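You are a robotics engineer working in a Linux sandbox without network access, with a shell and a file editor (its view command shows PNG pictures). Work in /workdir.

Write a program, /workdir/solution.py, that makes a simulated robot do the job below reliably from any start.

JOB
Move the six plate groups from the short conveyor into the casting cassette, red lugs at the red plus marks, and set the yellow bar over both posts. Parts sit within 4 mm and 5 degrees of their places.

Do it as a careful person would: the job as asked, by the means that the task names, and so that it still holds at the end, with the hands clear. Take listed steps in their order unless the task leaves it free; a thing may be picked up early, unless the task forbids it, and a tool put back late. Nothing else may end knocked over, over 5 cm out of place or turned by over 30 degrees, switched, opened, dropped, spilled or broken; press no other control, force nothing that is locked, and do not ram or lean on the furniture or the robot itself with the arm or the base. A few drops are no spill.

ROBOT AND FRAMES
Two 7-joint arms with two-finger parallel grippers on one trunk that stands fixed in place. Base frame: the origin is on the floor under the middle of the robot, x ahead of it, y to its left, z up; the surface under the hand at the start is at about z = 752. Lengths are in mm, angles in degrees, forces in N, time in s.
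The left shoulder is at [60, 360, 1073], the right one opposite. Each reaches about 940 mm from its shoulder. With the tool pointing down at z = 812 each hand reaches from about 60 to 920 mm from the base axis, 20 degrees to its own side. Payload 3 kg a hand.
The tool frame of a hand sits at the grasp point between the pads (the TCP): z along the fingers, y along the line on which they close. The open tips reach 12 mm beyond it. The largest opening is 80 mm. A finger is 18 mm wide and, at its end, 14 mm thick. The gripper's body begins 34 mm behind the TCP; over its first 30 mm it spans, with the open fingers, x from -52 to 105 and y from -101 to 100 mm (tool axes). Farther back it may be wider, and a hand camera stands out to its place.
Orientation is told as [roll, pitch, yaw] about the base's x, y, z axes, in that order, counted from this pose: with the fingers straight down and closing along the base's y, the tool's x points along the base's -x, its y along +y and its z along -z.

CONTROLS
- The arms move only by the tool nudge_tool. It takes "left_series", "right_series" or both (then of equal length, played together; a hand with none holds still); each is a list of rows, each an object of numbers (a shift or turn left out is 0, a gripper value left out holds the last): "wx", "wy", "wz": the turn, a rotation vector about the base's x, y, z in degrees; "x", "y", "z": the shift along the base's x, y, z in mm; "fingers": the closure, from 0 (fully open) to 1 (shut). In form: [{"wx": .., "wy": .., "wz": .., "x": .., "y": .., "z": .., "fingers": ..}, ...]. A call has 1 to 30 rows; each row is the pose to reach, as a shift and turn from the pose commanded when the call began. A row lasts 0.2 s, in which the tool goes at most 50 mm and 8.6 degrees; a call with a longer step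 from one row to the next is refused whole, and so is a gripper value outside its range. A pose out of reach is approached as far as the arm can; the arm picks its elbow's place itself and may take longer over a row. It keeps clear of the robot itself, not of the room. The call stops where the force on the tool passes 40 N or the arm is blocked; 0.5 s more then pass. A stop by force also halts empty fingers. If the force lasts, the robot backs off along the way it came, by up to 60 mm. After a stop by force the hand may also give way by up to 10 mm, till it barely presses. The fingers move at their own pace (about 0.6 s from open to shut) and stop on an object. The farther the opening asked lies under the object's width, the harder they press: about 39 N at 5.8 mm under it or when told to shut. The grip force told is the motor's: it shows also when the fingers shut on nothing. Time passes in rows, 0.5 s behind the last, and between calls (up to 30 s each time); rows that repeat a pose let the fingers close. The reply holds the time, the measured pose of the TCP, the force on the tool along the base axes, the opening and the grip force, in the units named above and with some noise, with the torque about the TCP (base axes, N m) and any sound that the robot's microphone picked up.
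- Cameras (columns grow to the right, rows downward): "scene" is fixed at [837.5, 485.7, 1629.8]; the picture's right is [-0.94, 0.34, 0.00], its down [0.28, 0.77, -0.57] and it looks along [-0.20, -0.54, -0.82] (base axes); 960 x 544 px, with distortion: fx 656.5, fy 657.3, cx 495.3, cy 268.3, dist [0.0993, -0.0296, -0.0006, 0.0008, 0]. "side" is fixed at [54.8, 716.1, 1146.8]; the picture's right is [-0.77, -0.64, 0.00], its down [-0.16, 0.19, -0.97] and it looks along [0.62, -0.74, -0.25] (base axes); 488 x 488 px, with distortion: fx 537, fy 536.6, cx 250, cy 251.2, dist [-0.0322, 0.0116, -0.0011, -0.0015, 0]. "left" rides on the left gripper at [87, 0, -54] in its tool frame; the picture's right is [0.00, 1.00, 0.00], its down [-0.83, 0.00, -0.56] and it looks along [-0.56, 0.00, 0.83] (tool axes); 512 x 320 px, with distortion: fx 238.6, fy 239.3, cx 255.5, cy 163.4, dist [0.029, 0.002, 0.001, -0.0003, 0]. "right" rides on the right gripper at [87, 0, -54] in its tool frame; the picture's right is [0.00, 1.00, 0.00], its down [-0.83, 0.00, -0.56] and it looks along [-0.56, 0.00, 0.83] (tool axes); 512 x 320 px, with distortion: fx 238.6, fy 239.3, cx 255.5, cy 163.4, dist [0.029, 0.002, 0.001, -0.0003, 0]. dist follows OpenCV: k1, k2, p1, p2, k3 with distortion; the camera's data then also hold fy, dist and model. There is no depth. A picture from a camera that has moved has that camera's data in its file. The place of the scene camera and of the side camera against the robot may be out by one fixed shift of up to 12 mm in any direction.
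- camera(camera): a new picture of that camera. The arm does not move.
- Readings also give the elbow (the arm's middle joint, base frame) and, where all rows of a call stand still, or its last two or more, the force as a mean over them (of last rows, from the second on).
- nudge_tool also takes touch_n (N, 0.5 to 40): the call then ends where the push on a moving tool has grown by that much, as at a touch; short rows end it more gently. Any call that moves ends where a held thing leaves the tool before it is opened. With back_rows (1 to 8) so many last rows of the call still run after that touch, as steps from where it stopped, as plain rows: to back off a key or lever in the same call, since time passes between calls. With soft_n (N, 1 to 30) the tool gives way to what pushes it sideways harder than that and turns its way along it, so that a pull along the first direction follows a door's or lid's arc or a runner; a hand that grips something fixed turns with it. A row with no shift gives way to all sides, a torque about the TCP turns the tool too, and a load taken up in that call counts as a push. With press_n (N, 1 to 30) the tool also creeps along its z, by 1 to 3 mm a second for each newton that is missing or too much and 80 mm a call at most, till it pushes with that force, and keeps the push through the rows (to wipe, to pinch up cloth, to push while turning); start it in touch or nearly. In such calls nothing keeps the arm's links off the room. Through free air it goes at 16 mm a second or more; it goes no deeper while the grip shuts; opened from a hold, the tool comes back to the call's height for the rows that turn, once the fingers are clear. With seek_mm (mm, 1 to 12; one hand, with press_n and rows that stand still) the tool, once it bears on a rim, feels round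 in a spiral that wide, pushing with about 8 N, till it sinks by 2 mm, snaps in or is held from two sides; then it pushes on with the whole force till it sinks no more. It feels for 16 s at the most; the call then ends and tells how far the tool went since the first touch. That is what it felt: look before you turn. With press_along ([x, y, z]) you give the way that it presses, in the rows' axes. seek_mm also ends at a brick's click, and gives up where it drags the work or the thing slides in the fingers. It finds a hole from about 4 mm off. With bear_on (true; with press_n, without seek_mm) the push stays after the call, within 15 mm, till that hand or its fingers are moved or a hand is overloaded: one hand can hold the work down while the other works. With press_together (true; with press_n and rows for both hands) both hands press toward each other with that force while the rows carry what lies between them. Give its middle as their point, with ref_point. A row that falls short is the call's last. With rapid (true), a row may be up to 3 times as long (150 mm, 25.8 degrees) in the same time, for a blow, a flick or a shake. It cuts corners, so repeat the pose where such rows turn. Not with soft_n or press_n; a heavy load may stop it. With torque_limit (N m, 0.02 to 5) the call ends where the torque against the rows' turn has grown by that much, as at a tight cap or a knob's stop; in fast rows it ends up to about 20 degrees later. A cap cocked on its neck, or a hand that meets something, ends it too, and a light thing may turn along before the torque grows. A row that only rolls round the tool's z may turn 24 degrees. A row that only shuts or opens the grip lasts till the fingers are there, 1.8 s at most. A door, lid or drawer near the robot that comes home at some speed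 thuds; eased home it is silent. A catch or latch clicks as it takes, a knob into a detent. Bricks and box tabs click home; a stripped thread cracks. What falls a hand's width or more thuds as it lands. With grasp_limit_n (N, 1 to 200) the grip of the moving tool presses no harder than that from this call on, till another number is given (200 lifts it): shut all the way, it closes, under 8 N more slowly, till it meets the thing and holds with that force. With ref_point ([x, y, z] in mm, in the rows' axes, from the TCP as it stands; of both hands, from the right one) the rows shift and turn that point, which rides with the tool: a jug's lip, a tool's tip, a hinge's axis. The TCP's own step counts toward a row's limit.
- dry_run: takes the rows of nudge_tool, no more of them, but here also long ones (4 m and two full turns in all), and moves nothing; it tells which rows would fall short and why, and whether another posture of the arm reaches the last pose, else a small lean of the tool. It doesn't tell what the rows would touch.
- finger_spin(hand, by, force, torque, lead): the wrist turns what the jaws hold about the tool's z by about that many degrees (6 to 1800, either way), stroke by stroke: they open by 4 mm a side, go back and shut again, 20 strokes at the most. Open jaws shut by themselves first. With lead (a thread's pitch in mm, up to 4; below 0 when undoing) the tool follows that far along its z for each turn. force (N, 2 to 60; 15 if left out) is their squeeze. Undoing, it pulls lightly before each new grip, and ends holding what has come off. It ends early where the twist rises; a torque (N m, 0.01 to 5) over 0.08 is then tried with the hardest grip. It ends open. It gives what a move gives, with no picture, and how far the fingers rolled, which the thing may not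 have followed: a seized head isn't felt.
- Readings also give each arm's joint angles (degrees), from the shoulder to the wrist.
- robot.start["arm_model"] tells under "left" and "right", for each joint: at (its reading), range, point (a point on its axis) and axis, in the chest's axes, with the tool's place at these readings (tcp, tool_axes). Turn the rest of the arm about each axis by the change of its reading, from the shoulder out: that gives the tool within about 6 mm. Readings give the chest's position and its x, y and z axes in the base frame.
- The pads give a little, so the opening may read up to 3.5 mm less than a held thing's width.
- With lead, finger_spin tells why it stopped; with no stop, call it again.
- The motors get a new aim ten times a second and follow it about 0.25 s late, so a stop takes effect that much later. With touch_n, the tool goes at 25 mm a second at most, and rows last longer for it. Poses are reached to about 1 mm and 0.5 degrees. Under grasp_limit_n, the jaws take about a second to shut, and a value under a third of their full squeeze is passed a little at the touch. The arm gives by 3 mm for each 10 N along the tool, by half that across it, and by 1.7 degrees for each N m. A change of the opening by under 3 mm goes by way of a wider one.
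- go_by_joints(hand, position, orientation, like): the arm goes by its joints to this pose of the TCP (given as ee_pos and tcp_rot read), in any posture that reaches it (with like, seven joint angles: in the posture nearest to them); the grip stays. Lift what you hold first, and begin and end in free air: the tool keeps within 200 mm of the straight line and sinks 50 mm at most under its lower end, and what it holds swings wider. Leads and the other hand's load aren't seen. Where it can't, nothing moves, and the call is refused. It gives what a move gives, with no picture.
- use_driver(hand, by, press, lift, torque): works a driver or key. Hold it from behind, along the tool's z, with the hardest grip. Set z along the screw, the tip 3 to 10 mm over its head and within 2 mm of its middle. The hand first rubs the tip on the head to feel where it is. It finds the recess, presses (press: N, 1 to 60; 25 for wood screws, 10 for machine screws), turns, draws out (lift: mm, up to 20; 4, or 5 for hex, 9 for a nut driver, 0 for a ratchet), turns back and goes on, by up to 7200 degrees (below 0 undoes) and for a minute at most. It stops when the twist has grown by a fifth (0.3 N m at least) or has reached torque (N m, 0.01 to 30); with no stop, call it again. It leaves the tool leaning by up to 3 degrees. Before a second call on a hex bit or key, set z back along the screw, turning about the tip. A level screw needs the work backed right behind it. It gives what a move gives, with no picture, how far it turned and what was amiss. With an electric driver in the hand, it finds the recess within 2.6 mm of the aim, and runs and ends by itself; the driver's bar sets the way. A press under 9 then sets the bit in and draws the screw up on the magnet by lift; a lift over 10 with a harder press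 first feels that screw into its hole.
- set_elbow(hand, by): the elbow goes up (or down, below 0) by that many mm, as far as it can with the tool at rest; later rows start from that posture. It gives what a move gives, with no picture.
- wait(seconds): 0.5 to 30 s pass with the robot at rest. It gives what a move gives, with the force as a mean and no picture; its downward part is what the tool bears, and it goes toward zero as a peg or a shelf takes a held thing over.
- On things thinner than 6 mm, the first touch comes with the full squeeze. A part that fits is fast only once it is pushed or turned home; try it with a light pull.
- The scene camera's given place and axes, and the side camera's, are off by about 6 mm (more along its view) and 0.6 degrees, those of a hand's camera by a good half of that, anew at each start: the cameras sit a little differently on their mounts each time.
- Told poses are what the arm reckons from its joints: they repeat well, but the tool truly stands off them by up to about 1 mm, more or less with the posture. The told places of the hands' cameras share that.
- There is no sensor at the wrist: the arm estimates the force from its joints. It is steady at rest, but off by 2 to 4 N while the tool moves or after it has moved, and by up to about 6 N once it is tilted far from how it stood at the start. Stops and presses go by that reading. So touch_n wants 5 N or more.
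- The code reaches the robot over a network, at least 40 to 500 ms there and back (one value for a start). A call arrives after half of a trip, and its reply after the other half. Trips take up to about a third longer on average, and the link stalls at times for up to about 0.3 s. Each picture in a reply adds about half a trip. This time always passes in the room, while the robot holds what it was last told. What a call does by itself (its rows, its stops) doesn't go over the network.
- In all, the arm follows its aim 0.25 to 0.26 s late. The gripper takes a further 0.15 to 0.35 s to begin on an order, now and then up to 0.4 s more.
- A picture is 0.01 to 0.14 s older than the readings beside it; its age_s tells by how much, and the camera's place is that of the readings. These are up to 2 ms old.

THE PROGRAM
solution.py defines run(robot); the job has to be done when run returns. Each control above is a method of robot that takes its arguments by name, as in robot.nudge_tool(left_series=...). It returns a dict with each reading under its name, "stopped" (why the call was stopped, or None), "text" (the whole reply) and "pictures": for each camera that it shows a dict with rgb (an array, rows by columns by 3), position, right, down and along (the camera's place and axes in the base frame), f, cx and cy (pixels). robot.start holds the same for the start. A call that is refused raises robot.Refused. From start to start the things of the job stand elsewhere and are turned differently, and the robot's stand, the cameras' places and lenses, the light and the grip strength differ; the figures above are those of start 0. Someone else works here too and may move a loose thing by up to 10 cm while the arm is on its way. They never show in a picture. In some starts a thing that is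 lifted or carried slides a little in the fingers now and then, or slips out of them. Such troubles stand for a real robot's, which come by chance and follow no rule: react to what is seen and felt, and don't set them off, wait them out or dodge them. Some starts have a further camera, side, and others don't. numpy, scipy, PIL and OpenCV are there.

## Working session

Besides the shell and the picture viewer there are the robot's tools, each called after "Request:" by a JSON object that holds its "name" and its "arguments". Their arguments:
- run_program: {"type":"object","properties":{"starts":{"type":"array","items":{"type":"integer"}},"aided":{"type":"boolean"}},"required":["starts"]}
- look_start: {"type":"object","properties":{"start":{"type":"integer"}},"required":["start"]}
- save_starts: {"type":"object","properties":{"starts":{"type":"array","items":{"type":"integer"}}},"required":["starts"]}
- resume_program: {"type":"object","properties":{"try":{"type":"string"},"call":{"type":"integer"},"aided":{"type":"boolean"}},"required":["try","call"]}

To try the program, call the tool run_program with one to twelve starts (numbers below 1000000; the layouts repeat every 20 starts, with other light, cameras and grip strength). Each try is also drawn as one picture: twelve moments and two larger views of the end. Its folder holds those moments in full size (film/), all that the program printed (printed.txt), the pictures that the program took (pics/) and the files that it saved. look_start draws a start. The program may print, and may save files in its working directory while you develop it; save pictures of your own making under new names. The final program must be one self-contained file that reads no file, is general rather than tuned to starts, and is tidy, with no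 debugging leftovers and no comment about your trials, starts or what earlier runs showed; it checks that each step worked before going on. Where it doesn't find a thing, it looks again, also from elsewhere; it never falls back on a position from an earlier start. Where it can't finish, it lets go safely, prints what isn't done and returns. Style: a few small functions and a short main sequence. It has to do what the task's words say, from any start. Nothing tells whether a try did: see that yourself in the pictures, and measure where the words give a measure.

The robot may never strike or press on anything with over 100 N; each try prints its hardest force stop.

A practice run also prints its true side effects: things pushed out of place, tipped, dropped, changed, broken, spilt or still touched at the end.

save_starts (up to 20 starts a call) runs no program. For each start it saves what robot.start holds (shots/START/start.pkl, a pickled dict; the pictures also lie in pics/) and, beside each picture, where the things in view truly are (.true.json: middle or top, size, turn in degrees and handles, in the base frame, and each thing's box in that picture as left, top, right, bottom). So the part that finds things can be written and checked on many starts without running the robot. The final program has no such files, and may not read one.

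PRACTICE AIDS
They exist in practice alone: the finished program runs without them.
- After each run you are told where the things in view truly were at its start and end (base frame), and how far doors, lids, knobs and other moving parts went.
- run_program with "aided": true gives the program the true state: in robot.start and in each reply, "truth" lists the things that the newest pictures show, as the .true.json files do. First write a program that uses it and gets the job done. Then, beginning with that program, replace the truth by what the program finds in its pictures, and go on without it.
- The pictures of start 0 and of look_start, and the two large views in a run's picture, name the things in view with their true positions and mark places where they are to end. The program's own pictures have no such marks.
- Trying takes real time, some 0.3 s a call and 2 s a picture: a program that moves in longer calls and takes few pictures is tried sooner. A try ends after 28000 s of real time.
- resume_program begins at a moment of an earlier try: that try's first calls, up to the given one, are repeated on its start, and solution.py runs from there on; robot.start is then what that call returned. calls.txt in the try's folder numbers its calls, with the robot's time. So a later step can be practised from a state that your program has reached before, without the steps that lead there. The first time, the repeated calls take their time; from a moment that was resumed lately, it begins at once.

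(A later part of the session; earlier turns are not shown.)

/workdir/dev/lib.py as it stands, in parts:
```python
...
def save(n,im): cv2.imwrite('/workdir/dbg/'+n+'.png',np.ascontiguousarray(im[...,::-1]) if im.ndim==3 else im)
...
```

View /workdir/runs/046_start54/film.png

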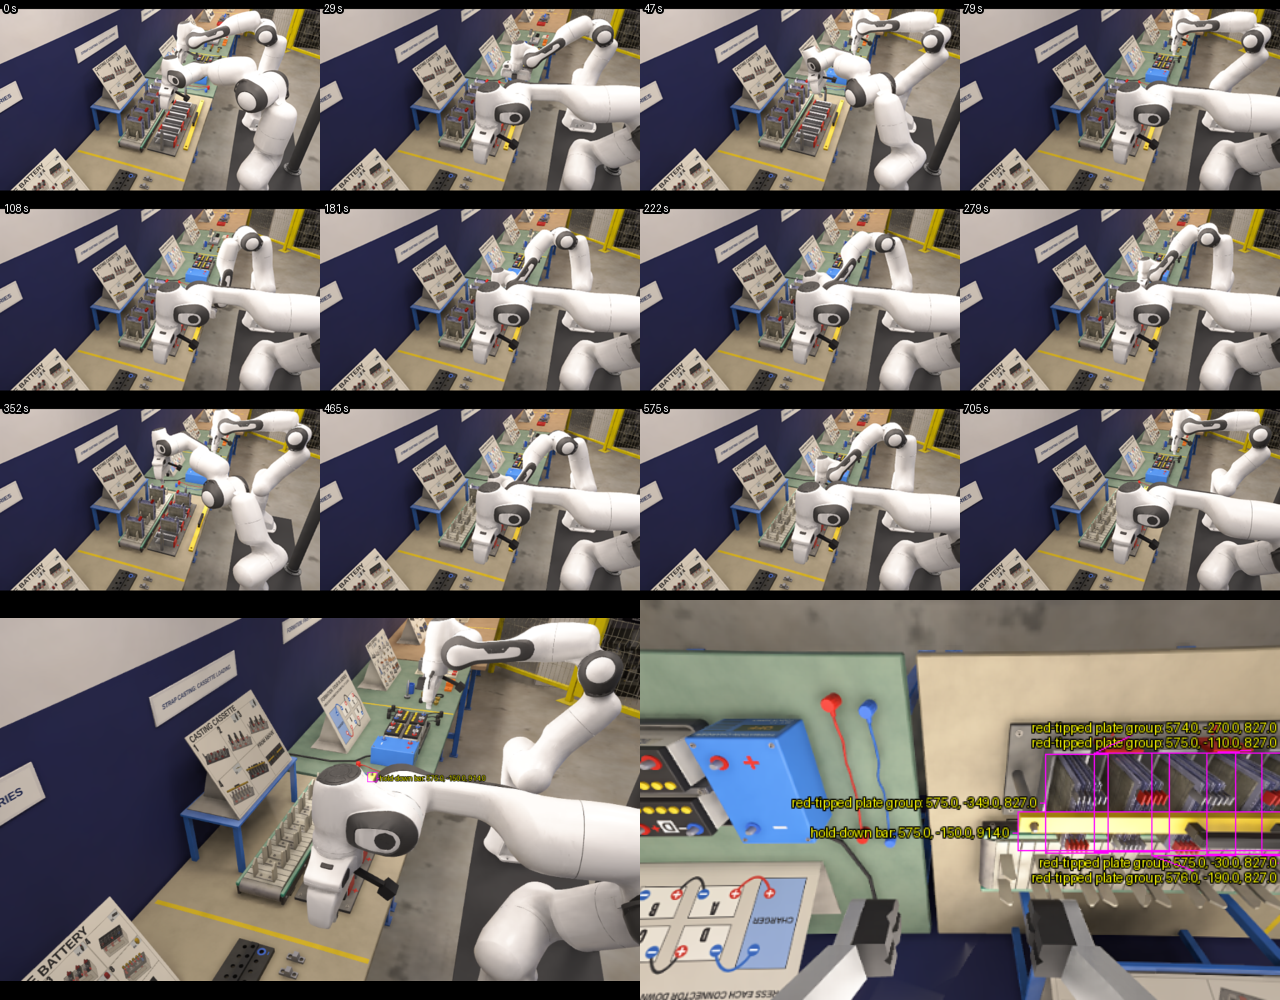

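```bash
cd /workdir; cmp solution.py dev/main.py && cp dev/main.py dev/main_v046.py; ls runs/046_start54/pics | tail -8; ls runs/046_start54/film
```

```text
256_right.json
256_right.png
258_right.json
258_right.png
261_left.json
261_left.png
263_left.json
263_left.png
00_0s.png
01_29s.png
02_47s.png
03_79s.png
04_108s.png
05_181s.png
06_222s.png
07_279s.png
08_352s.png
09_465s.png
10_575s.png
11_705s.png
```

Request:
{"name": "run_program", "arguments": {"starts": [60,61,62,63,64,65,66,67,68,69], "aided": false}}

```text
start 60: the program ran to its end; ended at 584 s after 181 calls; force stops 0; side effects: none; picture: runs/047_start60/film.png
truly, at the start (base frame, mm): red-tipped plate group middle [765.0, 250.0, 873.0], turned 0.0 degrees; red-tipped plate group middle [765.0, 150.0, 873.0], turned 0.0 degrees; red-tipped plate group middle [765.0, 50.0, 873.0], turned 0.0 degrees; red-tipped plate group middle [762.0, -49.0, 873.0], turned 1.0 degrees; red-tipped plate group middle [765.0, -150.0, 873.0], turned 0.0 degrees; red-tipped plate group middle [765.0, -250.0, 873.0], turned 0.0 degrees; hold-down bar middle [440.0, -13.0, 766.0], turned -92.0 degrees; cell link middle [575.0, 495.0, 751.0], turned 0.0 degrees; leaflet middle [976.0, 0.0, 1073.0], turned -90.0 degrees
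truly, at the end (base frame, mm): red-tipped plate group middle [576.0, 199.0, 827.0], turned 0.0 degrees; red-tipped plate group middle [575.0, 119.0, 827.0], turned 180.0 degrees; red-tipped plate group middle [575.0, 39.0, 827.0], turned 0.0 degrees; red-tipped plate group middle [574.0, -41.0, 827.0], turned 180.0 degrees; red-tipped plate group middle [575.0, -121.0, 827.0], turned 0.0 degrees; red-tipped plate group middle [574.0, -201.0, 827.0], turned 180.0 degrees; hold-down bar middle [575.0, 0.0, 914.0], turned -90.0 degrees; blue connector middle [455.0, -520.0, 756.0], turned 0.0 degrees; red connector middle [445.0, -575.0, 756.0], turned 0.0 degrees; push-in vent plug middle [480.0, 632.0, 758.0], turned -90.0 degrees
Done: six groups sit in the cassette and the bar lies over both posts.

start 61: the program ran to its end; ended at 712 s after 230 calls; force stops 0; side effects: none; picture: runs/047_start61/film.png
truly, at the start (base frame, mm): red-tipped plate group middle [665.0, 100.0, 873.0], turned 0.0 degrees; red-tipped plate group middle [665.0, 0.0, 873.0], turned 0.0 degrees; red-tipped plate group middle [665.0, -100.0, 873.0], turned 0.0 degrees; red-tipped plate group middle [663.0, -199.0, 873.0], turned 0.0 degrees; red-tipped plate group middle [665.0, -300.0, 873.0], turned 0.0 degrees; red-tipped plate group middle [665.0, -400.0, 873.0], turned 0.0 degrees; hold-down bar middle [346.0, -185.0, 766.0], turned -88.0 degrees; motorcycle battery case middle [515.0, 720.0, 797.0], turned -90.0 degrees; push-in vent plug middle [380.0, 483.0, 758.0], turned -90.0 degrees; cell link middle [475.0, 545.0, 751.0], turned 0.0 degrees; cell link middle [475.0, 495.0, 751.0], turned 0.0 degrees; cell link middle [475.0, 445.0, 751.0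], turned 0.0 degrees; leaflet middle [879.0, -142.0, 1073.0], turned -90.0 degrees; cell link middle [475.0, 395.0, 751.0], turned 0.0 degrees
truly, at the end (base frame, mm): red-tipped plate group middle [475.0, 50.0, 827.0], turned 0.0 degrees; red-tipped plate group middle [476.0, -30.0, 827.0], turned 180.0 degrees; red-tipped plate group middle [476.0, -110.0, 827.0], turned 0.0 degrees; red-tipped plate group middle [474.0, -189.0, 827.0], turned 180.0 degrees; red-tipped plate group middle [475.0, -269.0, 827.0], turned 0.0 degrees; red-tipped plate group middle [474.0, -349.0, 827.0], turned 180.0 degrees; hold-down bar middle [475.0, -150.0, 914.0], turned -90.0 degrees; push-in vent plug middle [380.0, 483.0, 758.0], turned -90.0 degrees; cell link middle [475.0, 495.0, 751.0], turned 0.0 degrees; cell link middle [475.0, 545.0, 751.0], turned 0.0 degrees; cell link middle [475.0, 445.0, 751.0], turned 0.0 degrees; blue connector middle [355.0, -670.0, 756.0], turned 0.0 degrees
Looking again: the right hand did not get to its aim: stopped in row 9 (right hand): the held thing left the tool; the commanded pose is now the measured one
Looking again: the right hand did not get to its aim: stopped in row 8 (right hand): the held thing left the tool; the commanded pose is now the measured one
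Looking again: the left hand did not get to its aim: stopped in row 8 (left hand): the held thing left the tool; the commanded pose is now the measured one
Done: six groups sit in the cassette and the bar lies over both posts.

start 62: the program ran to its end; ended at 515 s after 180 calls; force stops 0; side effects: none; picture: runs/047_start62/film.png
truly, at the start (base frame, mm): red-tipped plate group middle [615.0, 200.0, 873.0], turned 0.0 degrees; red-tipped plate group middle [615.0, 100.0, 873.0], turned 0.0 degrees; red-tipped plate group middle [618.0, 1.0, 873.0], turned 0.0 degrees; red-tipped plate group middle [614.0, -102.0, 873.0], turned 1.0 degrees; red-tipped plate group middle [615.0, -200.0, 873.0], turned 0.0 degrees; red-tipped plate group middle [611.0, -299.0, 873.0], turned -1.0 degrees; hold-down bar middle [271.0, -79.0, 766.0], turned -88.0 degrees; leaflet middle [826.0, -50.0, 1073.0], turned -90.0 degrees; cell link middle [425.0, 445.0, 751.0], turned 0.0 degrees
truly, at the end (base frame, mm): red-tipped plate group middle [425.0, 149.0, 827.0], turned 0.0 degrees; red-tipped plate group middle [426.0, 70.0, 827.0], turned 180.0 degrees; red-tipped plate group middle [426.0, -11.0, 827.0], turned 0.0 degrees; red-tipped plate group middle [425.0, -89.0, 827.0], turned -180.0 degrees; red-tipped plate group middle [425.0, -169.0, 827.0], turned 0.0 degrees; red-tipped plate group middle [424.0, -249.0, 827.0], turned -180.0 degrees; hold-down bar middle [425.0, -49.0, 914.0], turned -90.0 degrees; push-in vent plug middle [330.0, 582.0, 758.0], turned -90.0 degrees; cell link middle [425.0, 495.0, 751.0], turned 0.0 degrees; cell link middle [425.0, 545.0, 751.0], turned 0.0 degrees; blue connector middle [305.0,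 -570.0, 756.0], turned 0.0 degrees; blue lead middle [440.0, -572.0, 749.0]; cell link middle [425.0, 445.0, 751.0], turned 0.0 degrees; cell link middle [425.0, 595.0, 751.0], turned 0.0 degrees; red lead middle [430.0, -627.0, 749.0]; red connector middle [295.0, -625.0, 756.0], turned 0.0 degrees
Done: six groups sit in the cassette and the bar lies over both posts.

start 63: the program ran to its end; ended at 530 s after 180 calls; force stops 0; side effects: none; picture: runs/047_start63/film.png
truly, at the start (base frame, mm): red-tipped plate group middle [665.0, 150.0, 873.0], turned 0.0 degrees; red-tipped plate group middle [665.0, 50.0, 873.0], turned 0.0 degrees; red-tipped plate group middle [665.0, -50.0, 873.0], turned 0.0 degrees; red-tipped plate group middle [665.0, -150.0, 873.0], turned 0.0 degrees; red-tipped plate group middle [665.0, -250.0, 873.0], turned 0.0 degrees; red-tipped plate group middle [665.0, -350.0, 873.0], turned 0.0 degrees; hold-down bar middle [327.0, -141.0, 766.0], turned -90.0 degrees; leaflet middle [869.0, -109.0, 1073.0], turned -90.0 degrees; blue connector middle [625.0, -620.0, 756.0], turned 180.0 degrees
truly, at the end (base frame, mm): red-tipped plate group middle [474.0, 100.0, 827.0], turned 0.0 degrees; red-tipped plate group middle [475.0, 19.0, 827.0], turned -180.0 degrees; red-tipped plate group middle [476.0, -60.0, 827.0], turned -1.0 degrees; red-tipped plate group middle [474.0, -140.0, 827.0], turned 180.0 degrees; red-tipped plate group middle [474.0, -221.0, 827.0], turned 0.0 degrees; red-tipped plate group middle [473.0, -301.0, 827.0], turned 180.0 degrees; hold-down bar middle [474.0, -100.0, 914.0], turned -90.0 degrees; push-in vent plug middle [380.0, 532.0, 758.0], turned -90.0 degrees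; blue connector middle [355.0, -620.0, 756.0], turned 0.0 degrees; cell link middle [475.0, 495.0, 751.0], turned 0.0 degrees; cell link middle [475.0, 545.0, 751.0], turned 0.0 degrees; cell link middle [475.0, 445.0, 751.0], turned 0.0 degrees; cell link middle [475.0, 595.0, 751.0], turned 0.0 degrees
Done: six groups sit in the cassette and the bar lies over both posts.

start 64: the program ran to its end; ended at 603 s after 203 calls; force stops 0; side effects: none; picture: runs/047_start64/film.png
truly, at the start (base frame, mm): red-tipped plate group middle [721.0, 99.0, 873.0], turned 0.0 degrees; red-tipped plate group middle [715.0, 0.0, 873.0], turned 0.0 degrees; red-tipped plate group middle [715.0, -100.0, 873.0], turned 0.0 degrees; red-tipped plate group middle [715.0, -200.0, 873.0], turned 0.0 degrees; red-tipped plate group middle [715.0, -300.0, 873.0], turned 0.0 degrees; red-tipped plate group middle [715.0, -400.0, 873.0], turned 0.0 degrees; hold-down bar middle [378.0, -173.0, 766.0], turned -87.0 degrees; red connector middle [395.0, -725.0, 756.0], turned 0.0 degrees; blue connector middle [405.0, -670.0, 756.0], turned 0.0 degrees; red lead middle [530.0, -727.0, 749.0]; blue lead middle [540.0, -672.0, 749.0]; cell link middle [525.0, 345.0, 751.0], turned 0.0 degrees
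truly, at the end (base frame, mm): red-tipped plate group middle [524.0, 50.0, 827.0], turned 0.0 degrees; red-tipped plate group middle [525.0, -30.0, 827.0], turned -179.0 degrees; red-tipped plate group middle [526.0, -109.0, 827.0], turned 1.0 degrees; red-tipped plate group middle [525.0, -190.0, 827.0], turned -179.0 degrees; red-tipped plate group middle [524.0, -270.0, 827.0], turned 1.0 degrees; red-tipped plate group middle [525.0, -350.0, 827.0], turned -179.0 degrees; hold-down bar middle [525.0, -149.0, 914.0], turned -90.0 degrees; push-in vent plug middle [430.0, 483.0, 758.0], turned -90.0 degrees; blue connector middle [405.0, -670.0, 756.0], turned 0.0 degrees; cell link middle [525.0, 545.0, 751.0], turned 0.0 degrees; cell link middle [525.0, 495.0, 751.0], turned 0.0 degrees
Looking again: the bar is no longer in the hand
Done: six groups sit in the cassette and the bar lies over both posts.

start 65: the program ran to its end; ended at 584 s after 184 calls; force stops 0; side effects: none; picture: runs/047_start65/film.png
truly, at the start (base frame, mm): red-tipped plate group middle [615.0, 200.0, 873.0], turned 0.0 degrees; red-tipped plate group middle [615.0, 100.0, 873.0], turned 0.0 degrees; red-tipped plate group middle [615.0, 0.0, 873.0], turned 0.0 degrees; red-tipped plate group middle [615.0, -100.0, 873.0], turned -4.0 degrees; red-tipped plate group middle [615.0, -200.0, 873.0], turned 0.0 degrees; red-tipped plate group middle [615.0, -300.0, 873.0], turned 0.0 degrees; hold-down bar middle [287.0, 15.0, 766.0], turned -93.0 degrees; leaflet middle [831.0, -50.0, 1073.0], turned -90.0 degrees
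truly, at the end (base frame, mm): red-tipped plate group middle [426.0, 151.0, 827.0], turned 0.0 degrees; red-tipped plate group middle [425.0, 71.0, 827.0], turned 179.0 degrees; red-tipped plate group middle [426.0, -9.0, 827.0], turned 0.0 degrees; red-tipped plate group middle [424.0, -90.0, 827.0], turned 180.0 degrees; red-tipped plate group middle [426.0, -169.0, 827.0], turned 0.0 degrees; red-tipped plate group middle [424.0, -249.0, 827.0], turned 179.0 degrees; hold-down bar middle [425.0, -49.0, 914.0], turned -90.0 degrees; push-in vent plug middle [330.0, 583.0, 758.0], turned -90.0 degrees; cell link middle [425.0, 545.0, 751.0], turned 0.0 degrees; cell link middle [425.0, 495.0, 751.0], turned 0.0 degrees; blue connector middle [305.0, -570.0, 756.0], turned 0.0 degrees; blue lead middle [440.0, -572.0, 749.0]; cell link middle [425.0, 595.0, 751.0], turned 0.0 degrees; cell link middle [425.0, 445.0, 751.0], turned 0.0 degrees; red lead middle [430.0, -627.0, 749.0]; cell link middle [425.0, 645.0, 751.0], turned 0.0 degrees
Done: six groups sit in the cassette and the bar lies over both posts.

start 66: the program ran to its end; ended at 588 s after 203 calls; force stops 0; side effects: none; picture: runs/047_start66/film.png
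truly, at the start (base frame, mm): red-tipped plate group middle [615.0, 250.0, 873.0], turned 0.0 degrees; red-tipped plate group middle [615.0, 150.0, 873.0], turned 0.0 degrees; red-tipped plate group middle [615.0, 50.0, 873.0], turned 0.0 degrees; red-tipped plate group middle [615.0, -50.0, 873.0], turned 0.0 degrees; red-tipped plate group middle [615.0, -150.0, 873.0], turned 0.0 degrees; red-tipped plate group middle [615.0, -250.0, 873.0], turned 0.0 degrees; hold-down bar middle [283.0, 41.0, 766.0], turned -86.0 degrees; leaflet middle [821.0, 9.0, 1073.0], turned -91.0 degrees; cell link middle [425.0, 495.0, 751.0], turned 0.0 degrees; motorcycle battery cover middle [545.0, 595.0, 753.0], turned -90.0 degrees; cell link middle [425.0, 545.0, 751.0], turned 0.0 degrees; cell link middle [425.0, 595.0, 751.0], turned 0.0 degrees; blue connector middle [575.0, -520.0, 756.0], turned 180.0 degrees
truly, at the end (base frame, mm): red-tipped plate group middle [424.0, 199.0, 827.0], turned 0.0 degrees; red-tipped plate group middle [424.0, 119.0, 827.0], turned -180.0 degrees; red-tipped plate group middle [424.0, 39.0, 827.0], turned 0.0 degrees; red-tipped plate group middle [425.0, -40.0, 827.0], turned -180.0 degrees; red-tipped plate group middle [425.0, -120.0, 827.0], turned 0.0 degrees; red-tipped plate group middle [424.0, -199.0, 827.0], turned 180.0 degrees; hold-down bar middle [425.0, -1.0, 914.0], turned -90.0 degrees; blue connector middle [305.0, -520.0, 756.0], turned 0.0 degrees; blue lead middle [440.0, -522.0, 749.0]; cell link middle [425.0, 545.0, 751.0], turned 0.0 degrees; cell link middle [425.0, 495.0, 751.0], turned 0.0 degrees; red lead middle [430.0, -577.0, 749.0]; cell link middle [425.0, 595.0, 751.0], turned 0.0 degrees; push-in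 vent plug middle [330.0, 632.0, 758.0], turned -90.0 degrees
Looking again: the right hand did not get to its aim: stopped in row 9 (right hand): the held thing left the tool; the commanded pose is now the measured one
Done: six groups sit in the cassette and the bar lies over both posts.

start 67: the program ran to its end; ended at 520 s after 184 calls; force stops 0; side effects: none; picture: runs/047_start67/film.png
truly, at the start (base frame, mm): red-tipped plate group middle [665.0, 200.0, 873.0], turned 0.0 degrees; red-tipped plate group middle [665.0, 100.0, 873.0], turned 0.0 degrees; red-tipped plate group middle [665.0, 0.0, 873.0], turned 0.0 degrees; red-tipped plate group middle [665.0, -100.0, 873.0], turned 0.0 degrees; red-tipped plate group middle [665.0, -200.0, 873.0], turned 0.0 degrees; red-tipped plate group middle [665.0, -300.0, 873.0], turned 0.0 degrees; hold-down bar middle [325.0, -136.0, 766.0], turned -91.0 degrees; leaflet middle [876.0, -50.0, 1073.0], turned -90.0 degrees; cell link middle [475.0, 445.0, 751.0], turned 0.0 degrees
truly, at the end (base frame, mm): red-tipped plate group middle [474.0, 151.0, 827.0], turned 0.0 degrees; red-tipped plate group middle [474.0, 69.0, 827.0], turned 180.0 degrees; red-tipped plate group middle [475.0, -9.0, 827.0], turned 0.0 degrees; red-tipped plate group middle [475.0, -89.0, 827.0], turned -180.0 degrees; red-tipped plate group middle [475.0, -169.0, 827.0], turned 0.0 degrees; red-tipped plate group middle [474.0, -250.0, 827.0], turned 180.0 degrees; hold-down bar middle [475.0, -49.0, 914.0], turned -90.0 degrees; push-in vent plug middle [380.0, 583.0, 758.0], turned -90.0 degrees; blue connector middle [355.0, -570.0, 756.0], turned 0.0 degrees; red connector middle [345.0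, -625.0, 756.0], turned 0.0 degrees; cell link middle [475.0, 495.0, 751.0], turned 0.0 degrees; cell link middle [475.0, 545.0, 751.0], turned 0.0 degrees; blue lead middle [490.0, -572.0, 749.0]; cell link middle [475.0, 445.0, 751.0], turned 0.0 degrees; cell link middle [475.0, 595.0, 751.0], turned 0.0 degrees
Done: six groups sit in the cassette and the bar lies over both posts.

start 68: the program ran to its end; ended at 570 s after 180 calls; force stops 0; side effects: none; picture: runs/047_start68/film.png
truly, at the start (base frame, mm): red-tipped plate group middle [665.0, 200.0, 873.0], turned 0.0 degrees; red-tipped plate group middle [665.0, 100.0, 873.0], turned 0.0 degrees; red-tipped plate group middle [665.0, 0.0, 873.0], turned 0.0 degrees; red-tipped plate group middle [665.0, -100.0, 873.0], turned 0.0 degrees; red-tipped plate group middle [665.0, -200.0, 873.0], turned 0.0 degrees; red-tipped plate group middle [665.0, -300.0, 873.0], turned 0.0 degrees; hold-down bar middle [321.0, -49.0, 766.0], turned -86.0 degrees; cell link middle [475.0, 445.0, 751.0], turned 0.0 degrees; cell link middle [475.0, 495.0, 751.0], turned 0.0 degrees; leaflet middle [882.0, -61.0, 1073.0], turned -90.0 degrees; motorcycle battery cover middle [595.0, 545.0, 753.0], turned -90.0 degrees; cell link middle [475.0, 545.0, 751.0], turned 0.0 degrees
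truly, at the end (base frame, mm): red-tipped plate group middle [475.0, 150.0, 827.0], turned 0.0 degrees; red-tipped plate group middle [476.0, 70.0, 827.0], turned 180.0 degrees; red-tipped plate group middle [474.0, -10.0, 827.0], turned 0.0 degrees; red-tipped plate group middle [474.0, -90.0, 827.0], turned 180.0 degrees; red-tipped plate group middle [476.0, -171.0, 827.0], turned 0.0 degrees; red-tipped plate group middle [474.0, -250.0, 827.0], turned 180.0 degrees; hold-down bar middle [475.0, -49.0, 914.0], turned -90.0 degrees; push-in vent plug middle [380.0, 583.0, 758.0], turned -90.0 degrees; blue connector middle [355.0, -570.0, 756.0], turned 0.0 degrees; red connector middle [345.0, -625.0, 756.0], turned 0.0 degrees; cell link middle [475.0, 495.0, 751.0], turned 0.0 degrees; cell link middle [475.0, 545.0, 751.0], turned 0.0 degrees; blue lead middle [490.0, -572.0, 749.0]; cell link middle [475.0, 445.0, 751.0], turned 0.0 degrees; cell link middle [475.0, 595.0, 751.0], turned 0.0 degrees
Done: six groups sit in the cassette and the bar lies over both posts.

start 69: the program ran to its end; ended at 517 s after 180 calls; force stops 0; side effects: none; picture: runs/047_start69/film.png
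truly, at the start (base frame, mm): red-tipped plate group middle [665.0, 150.0, 873.0], turned 0.0 degrees; red-tipped plate group middle [668.0, 49.0, 873.0], turned 3.0 degrees; red-tipped plate group middle [665.0, -50.0, 873.0], turned 0.0 degrees; red-tipped plate group middle [665.0, -150.0, 873.0], turned 0.0 degrees; red-tipped plate group middle [665.0, -250.0, 873.0], turned 0.0 degrees; red-tipped plate group middle [665.0, -350.0, 873.0], turned 0.0 degrees; hold-down bar middle [345.0, -39.0, 766.0], turned -89.0 degrees; leaflet middle [876.0, -100.0, 1073.0], turned -90.0 degrees; blue connector middle [625.0, -620.0, 756.0], turned 180.0 degrees; blue lead middle [490.0, -622.0, 749.0]
truly, at the end (base frame, mm): red-tipped plate group middle [475.0, 99.0, 827.0], turned 0.0 degrees; red-tipped plate group middle [474.0, 20.0, 827.0], turned 180.0 degrees; red-tipped plate group middle [476.0, -60.0, 827.0], turned 0.0 degrees; red-tipped plate group middle [474.0, -140.0, 827.0], turned -180.0 degrees; red-tipped plate group middle [475.0, -221.0, 827.0], turned 0.0 degrees; red-tipped plate group middle [474.0, -300.0, 827.0], turned -180.0 degrees; hold-down bar middle [476.0, -100.0, 914.0], turned -90.0 degrees; push-in vent plug middle [380.0, 532.0, 758.0], turned -90.0 degrees; blue connector middle [355.0, -620.0, 756.0], turned 0.0 degrees; cell link middle [475.0, 545.0, 751.0], turned 0.0 degrees; cell link middle [475.0, 495.0, 751.0], turned 0.0 degrees; cell link middle [475.0, 595.0, 751.0], turned 0.0 degrees; cell link middle [475.0, 445.0, 751.0], turned 0.0 degrees
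Done: six groups sit in the cassette and the bar lies over both posts.
```

```bash
cd /workdir; python - <<'E'
from PIL import Image; import glob
ims=[]
for r in ('046_start54','047_start61','047_start64'):
    f=sorted(glob.glob(f'runs/{r}/pics/*.png'))[-4:]
    ims.append([Image.open(f[0]).convert('RGB').resize((768,480)),Image.open(f[2]).convert('RGB').resize((768,480))])
m=Image.new('RGB',(1536,1440))
for i,row in enumerate(ims):
    for j,im in enumerate(row): m.paste(im,(768*j,480*i))
m.save('dbg/end_check.png')
E
cmp solution.py runs/047_start69/solution.py && cmp solution.py runs/046_start50/solution.py && echo same; grep -nE "open\(|pickle|truth|import os|time\.|start [0-9]|trial|debug" solution.py; awk 'length>120' solution.py; grep -c "Looking again" runs/04[67]_*/printed.txt | grep -v ":0"
```

```text
same
runs/046_start51/printed.txt:1
runs/046_start52/printed.txt:1
runs/046_start54/printed.txt:2
runs/046_start56/printed.txt:1
runs/047_start61/printed.txt:3
runs/047_start64/printed.txt:1
runs/047_start66/printed.txt:1
```

View /workdir/dbg/end_check.png

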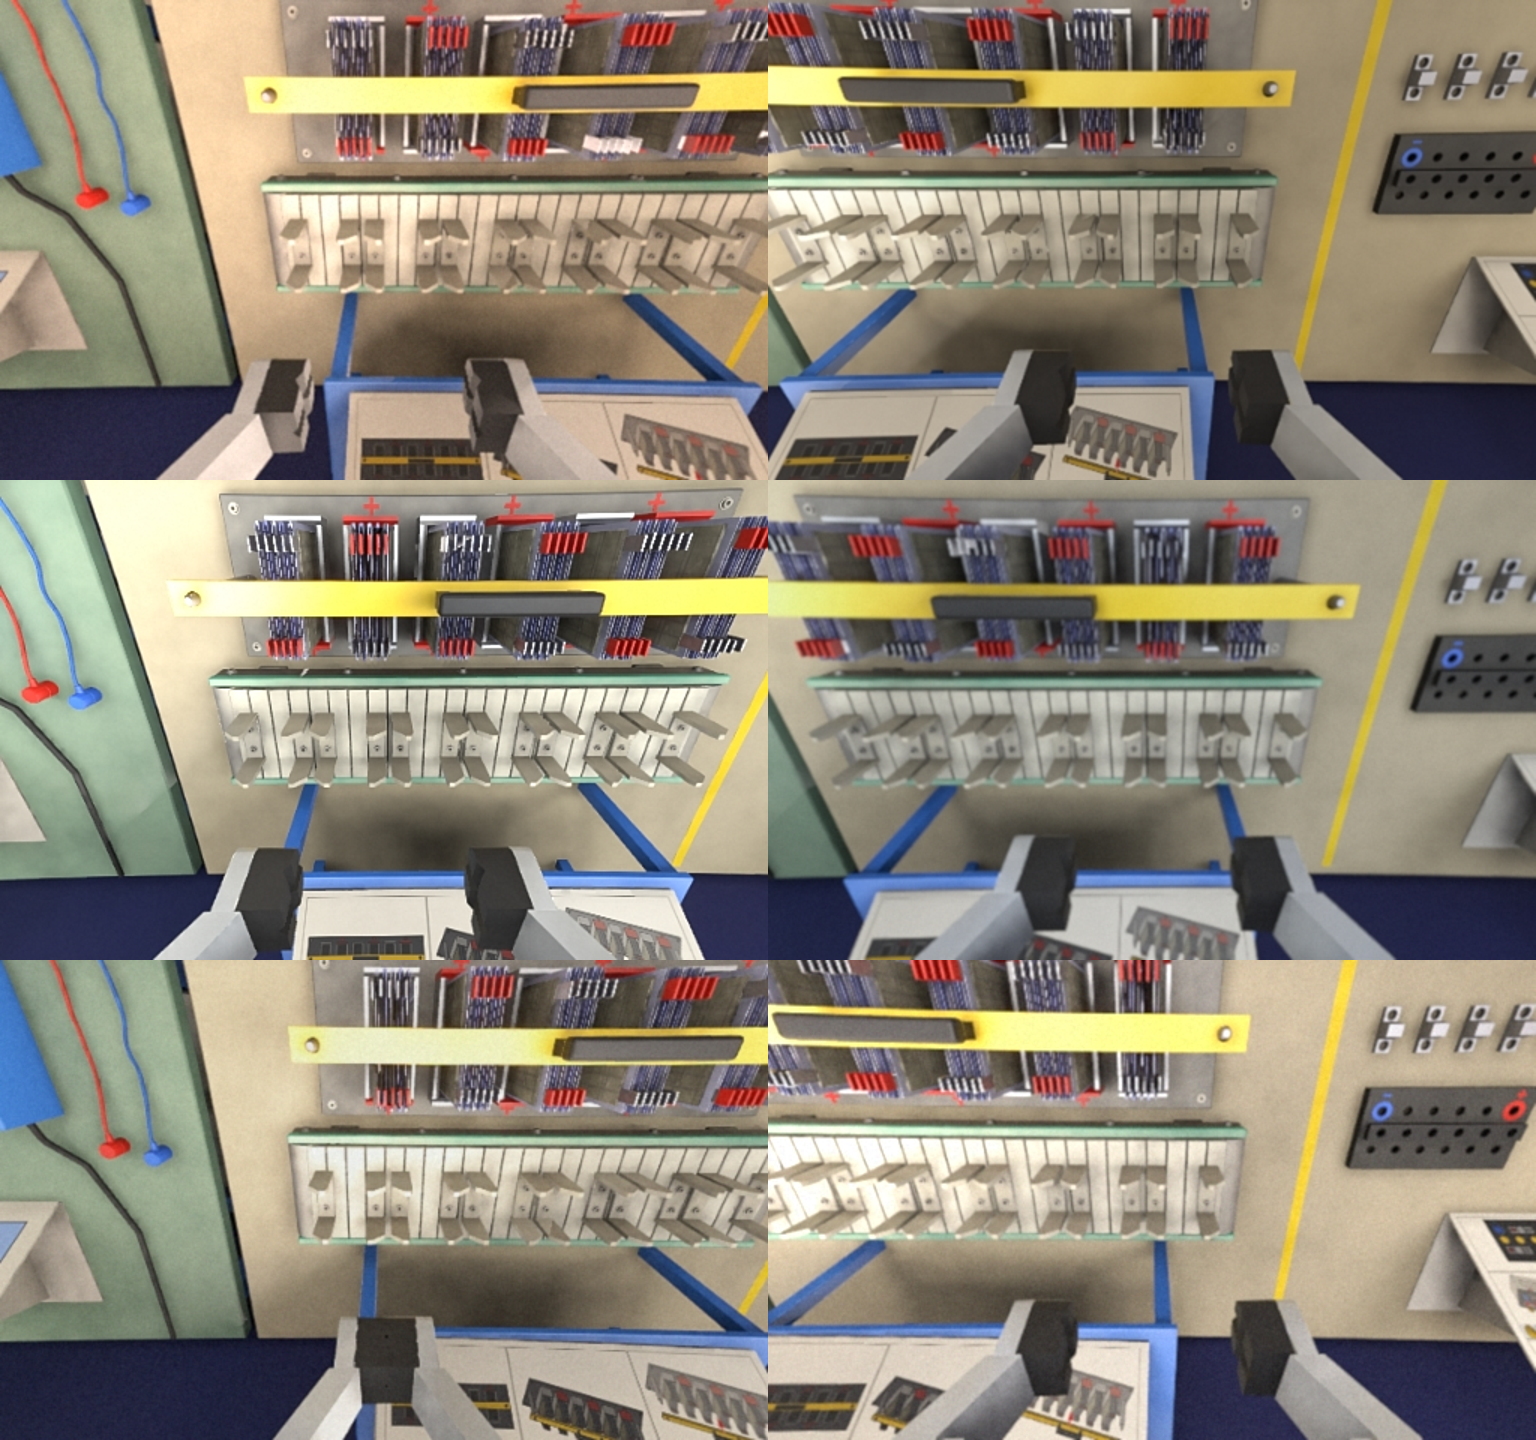

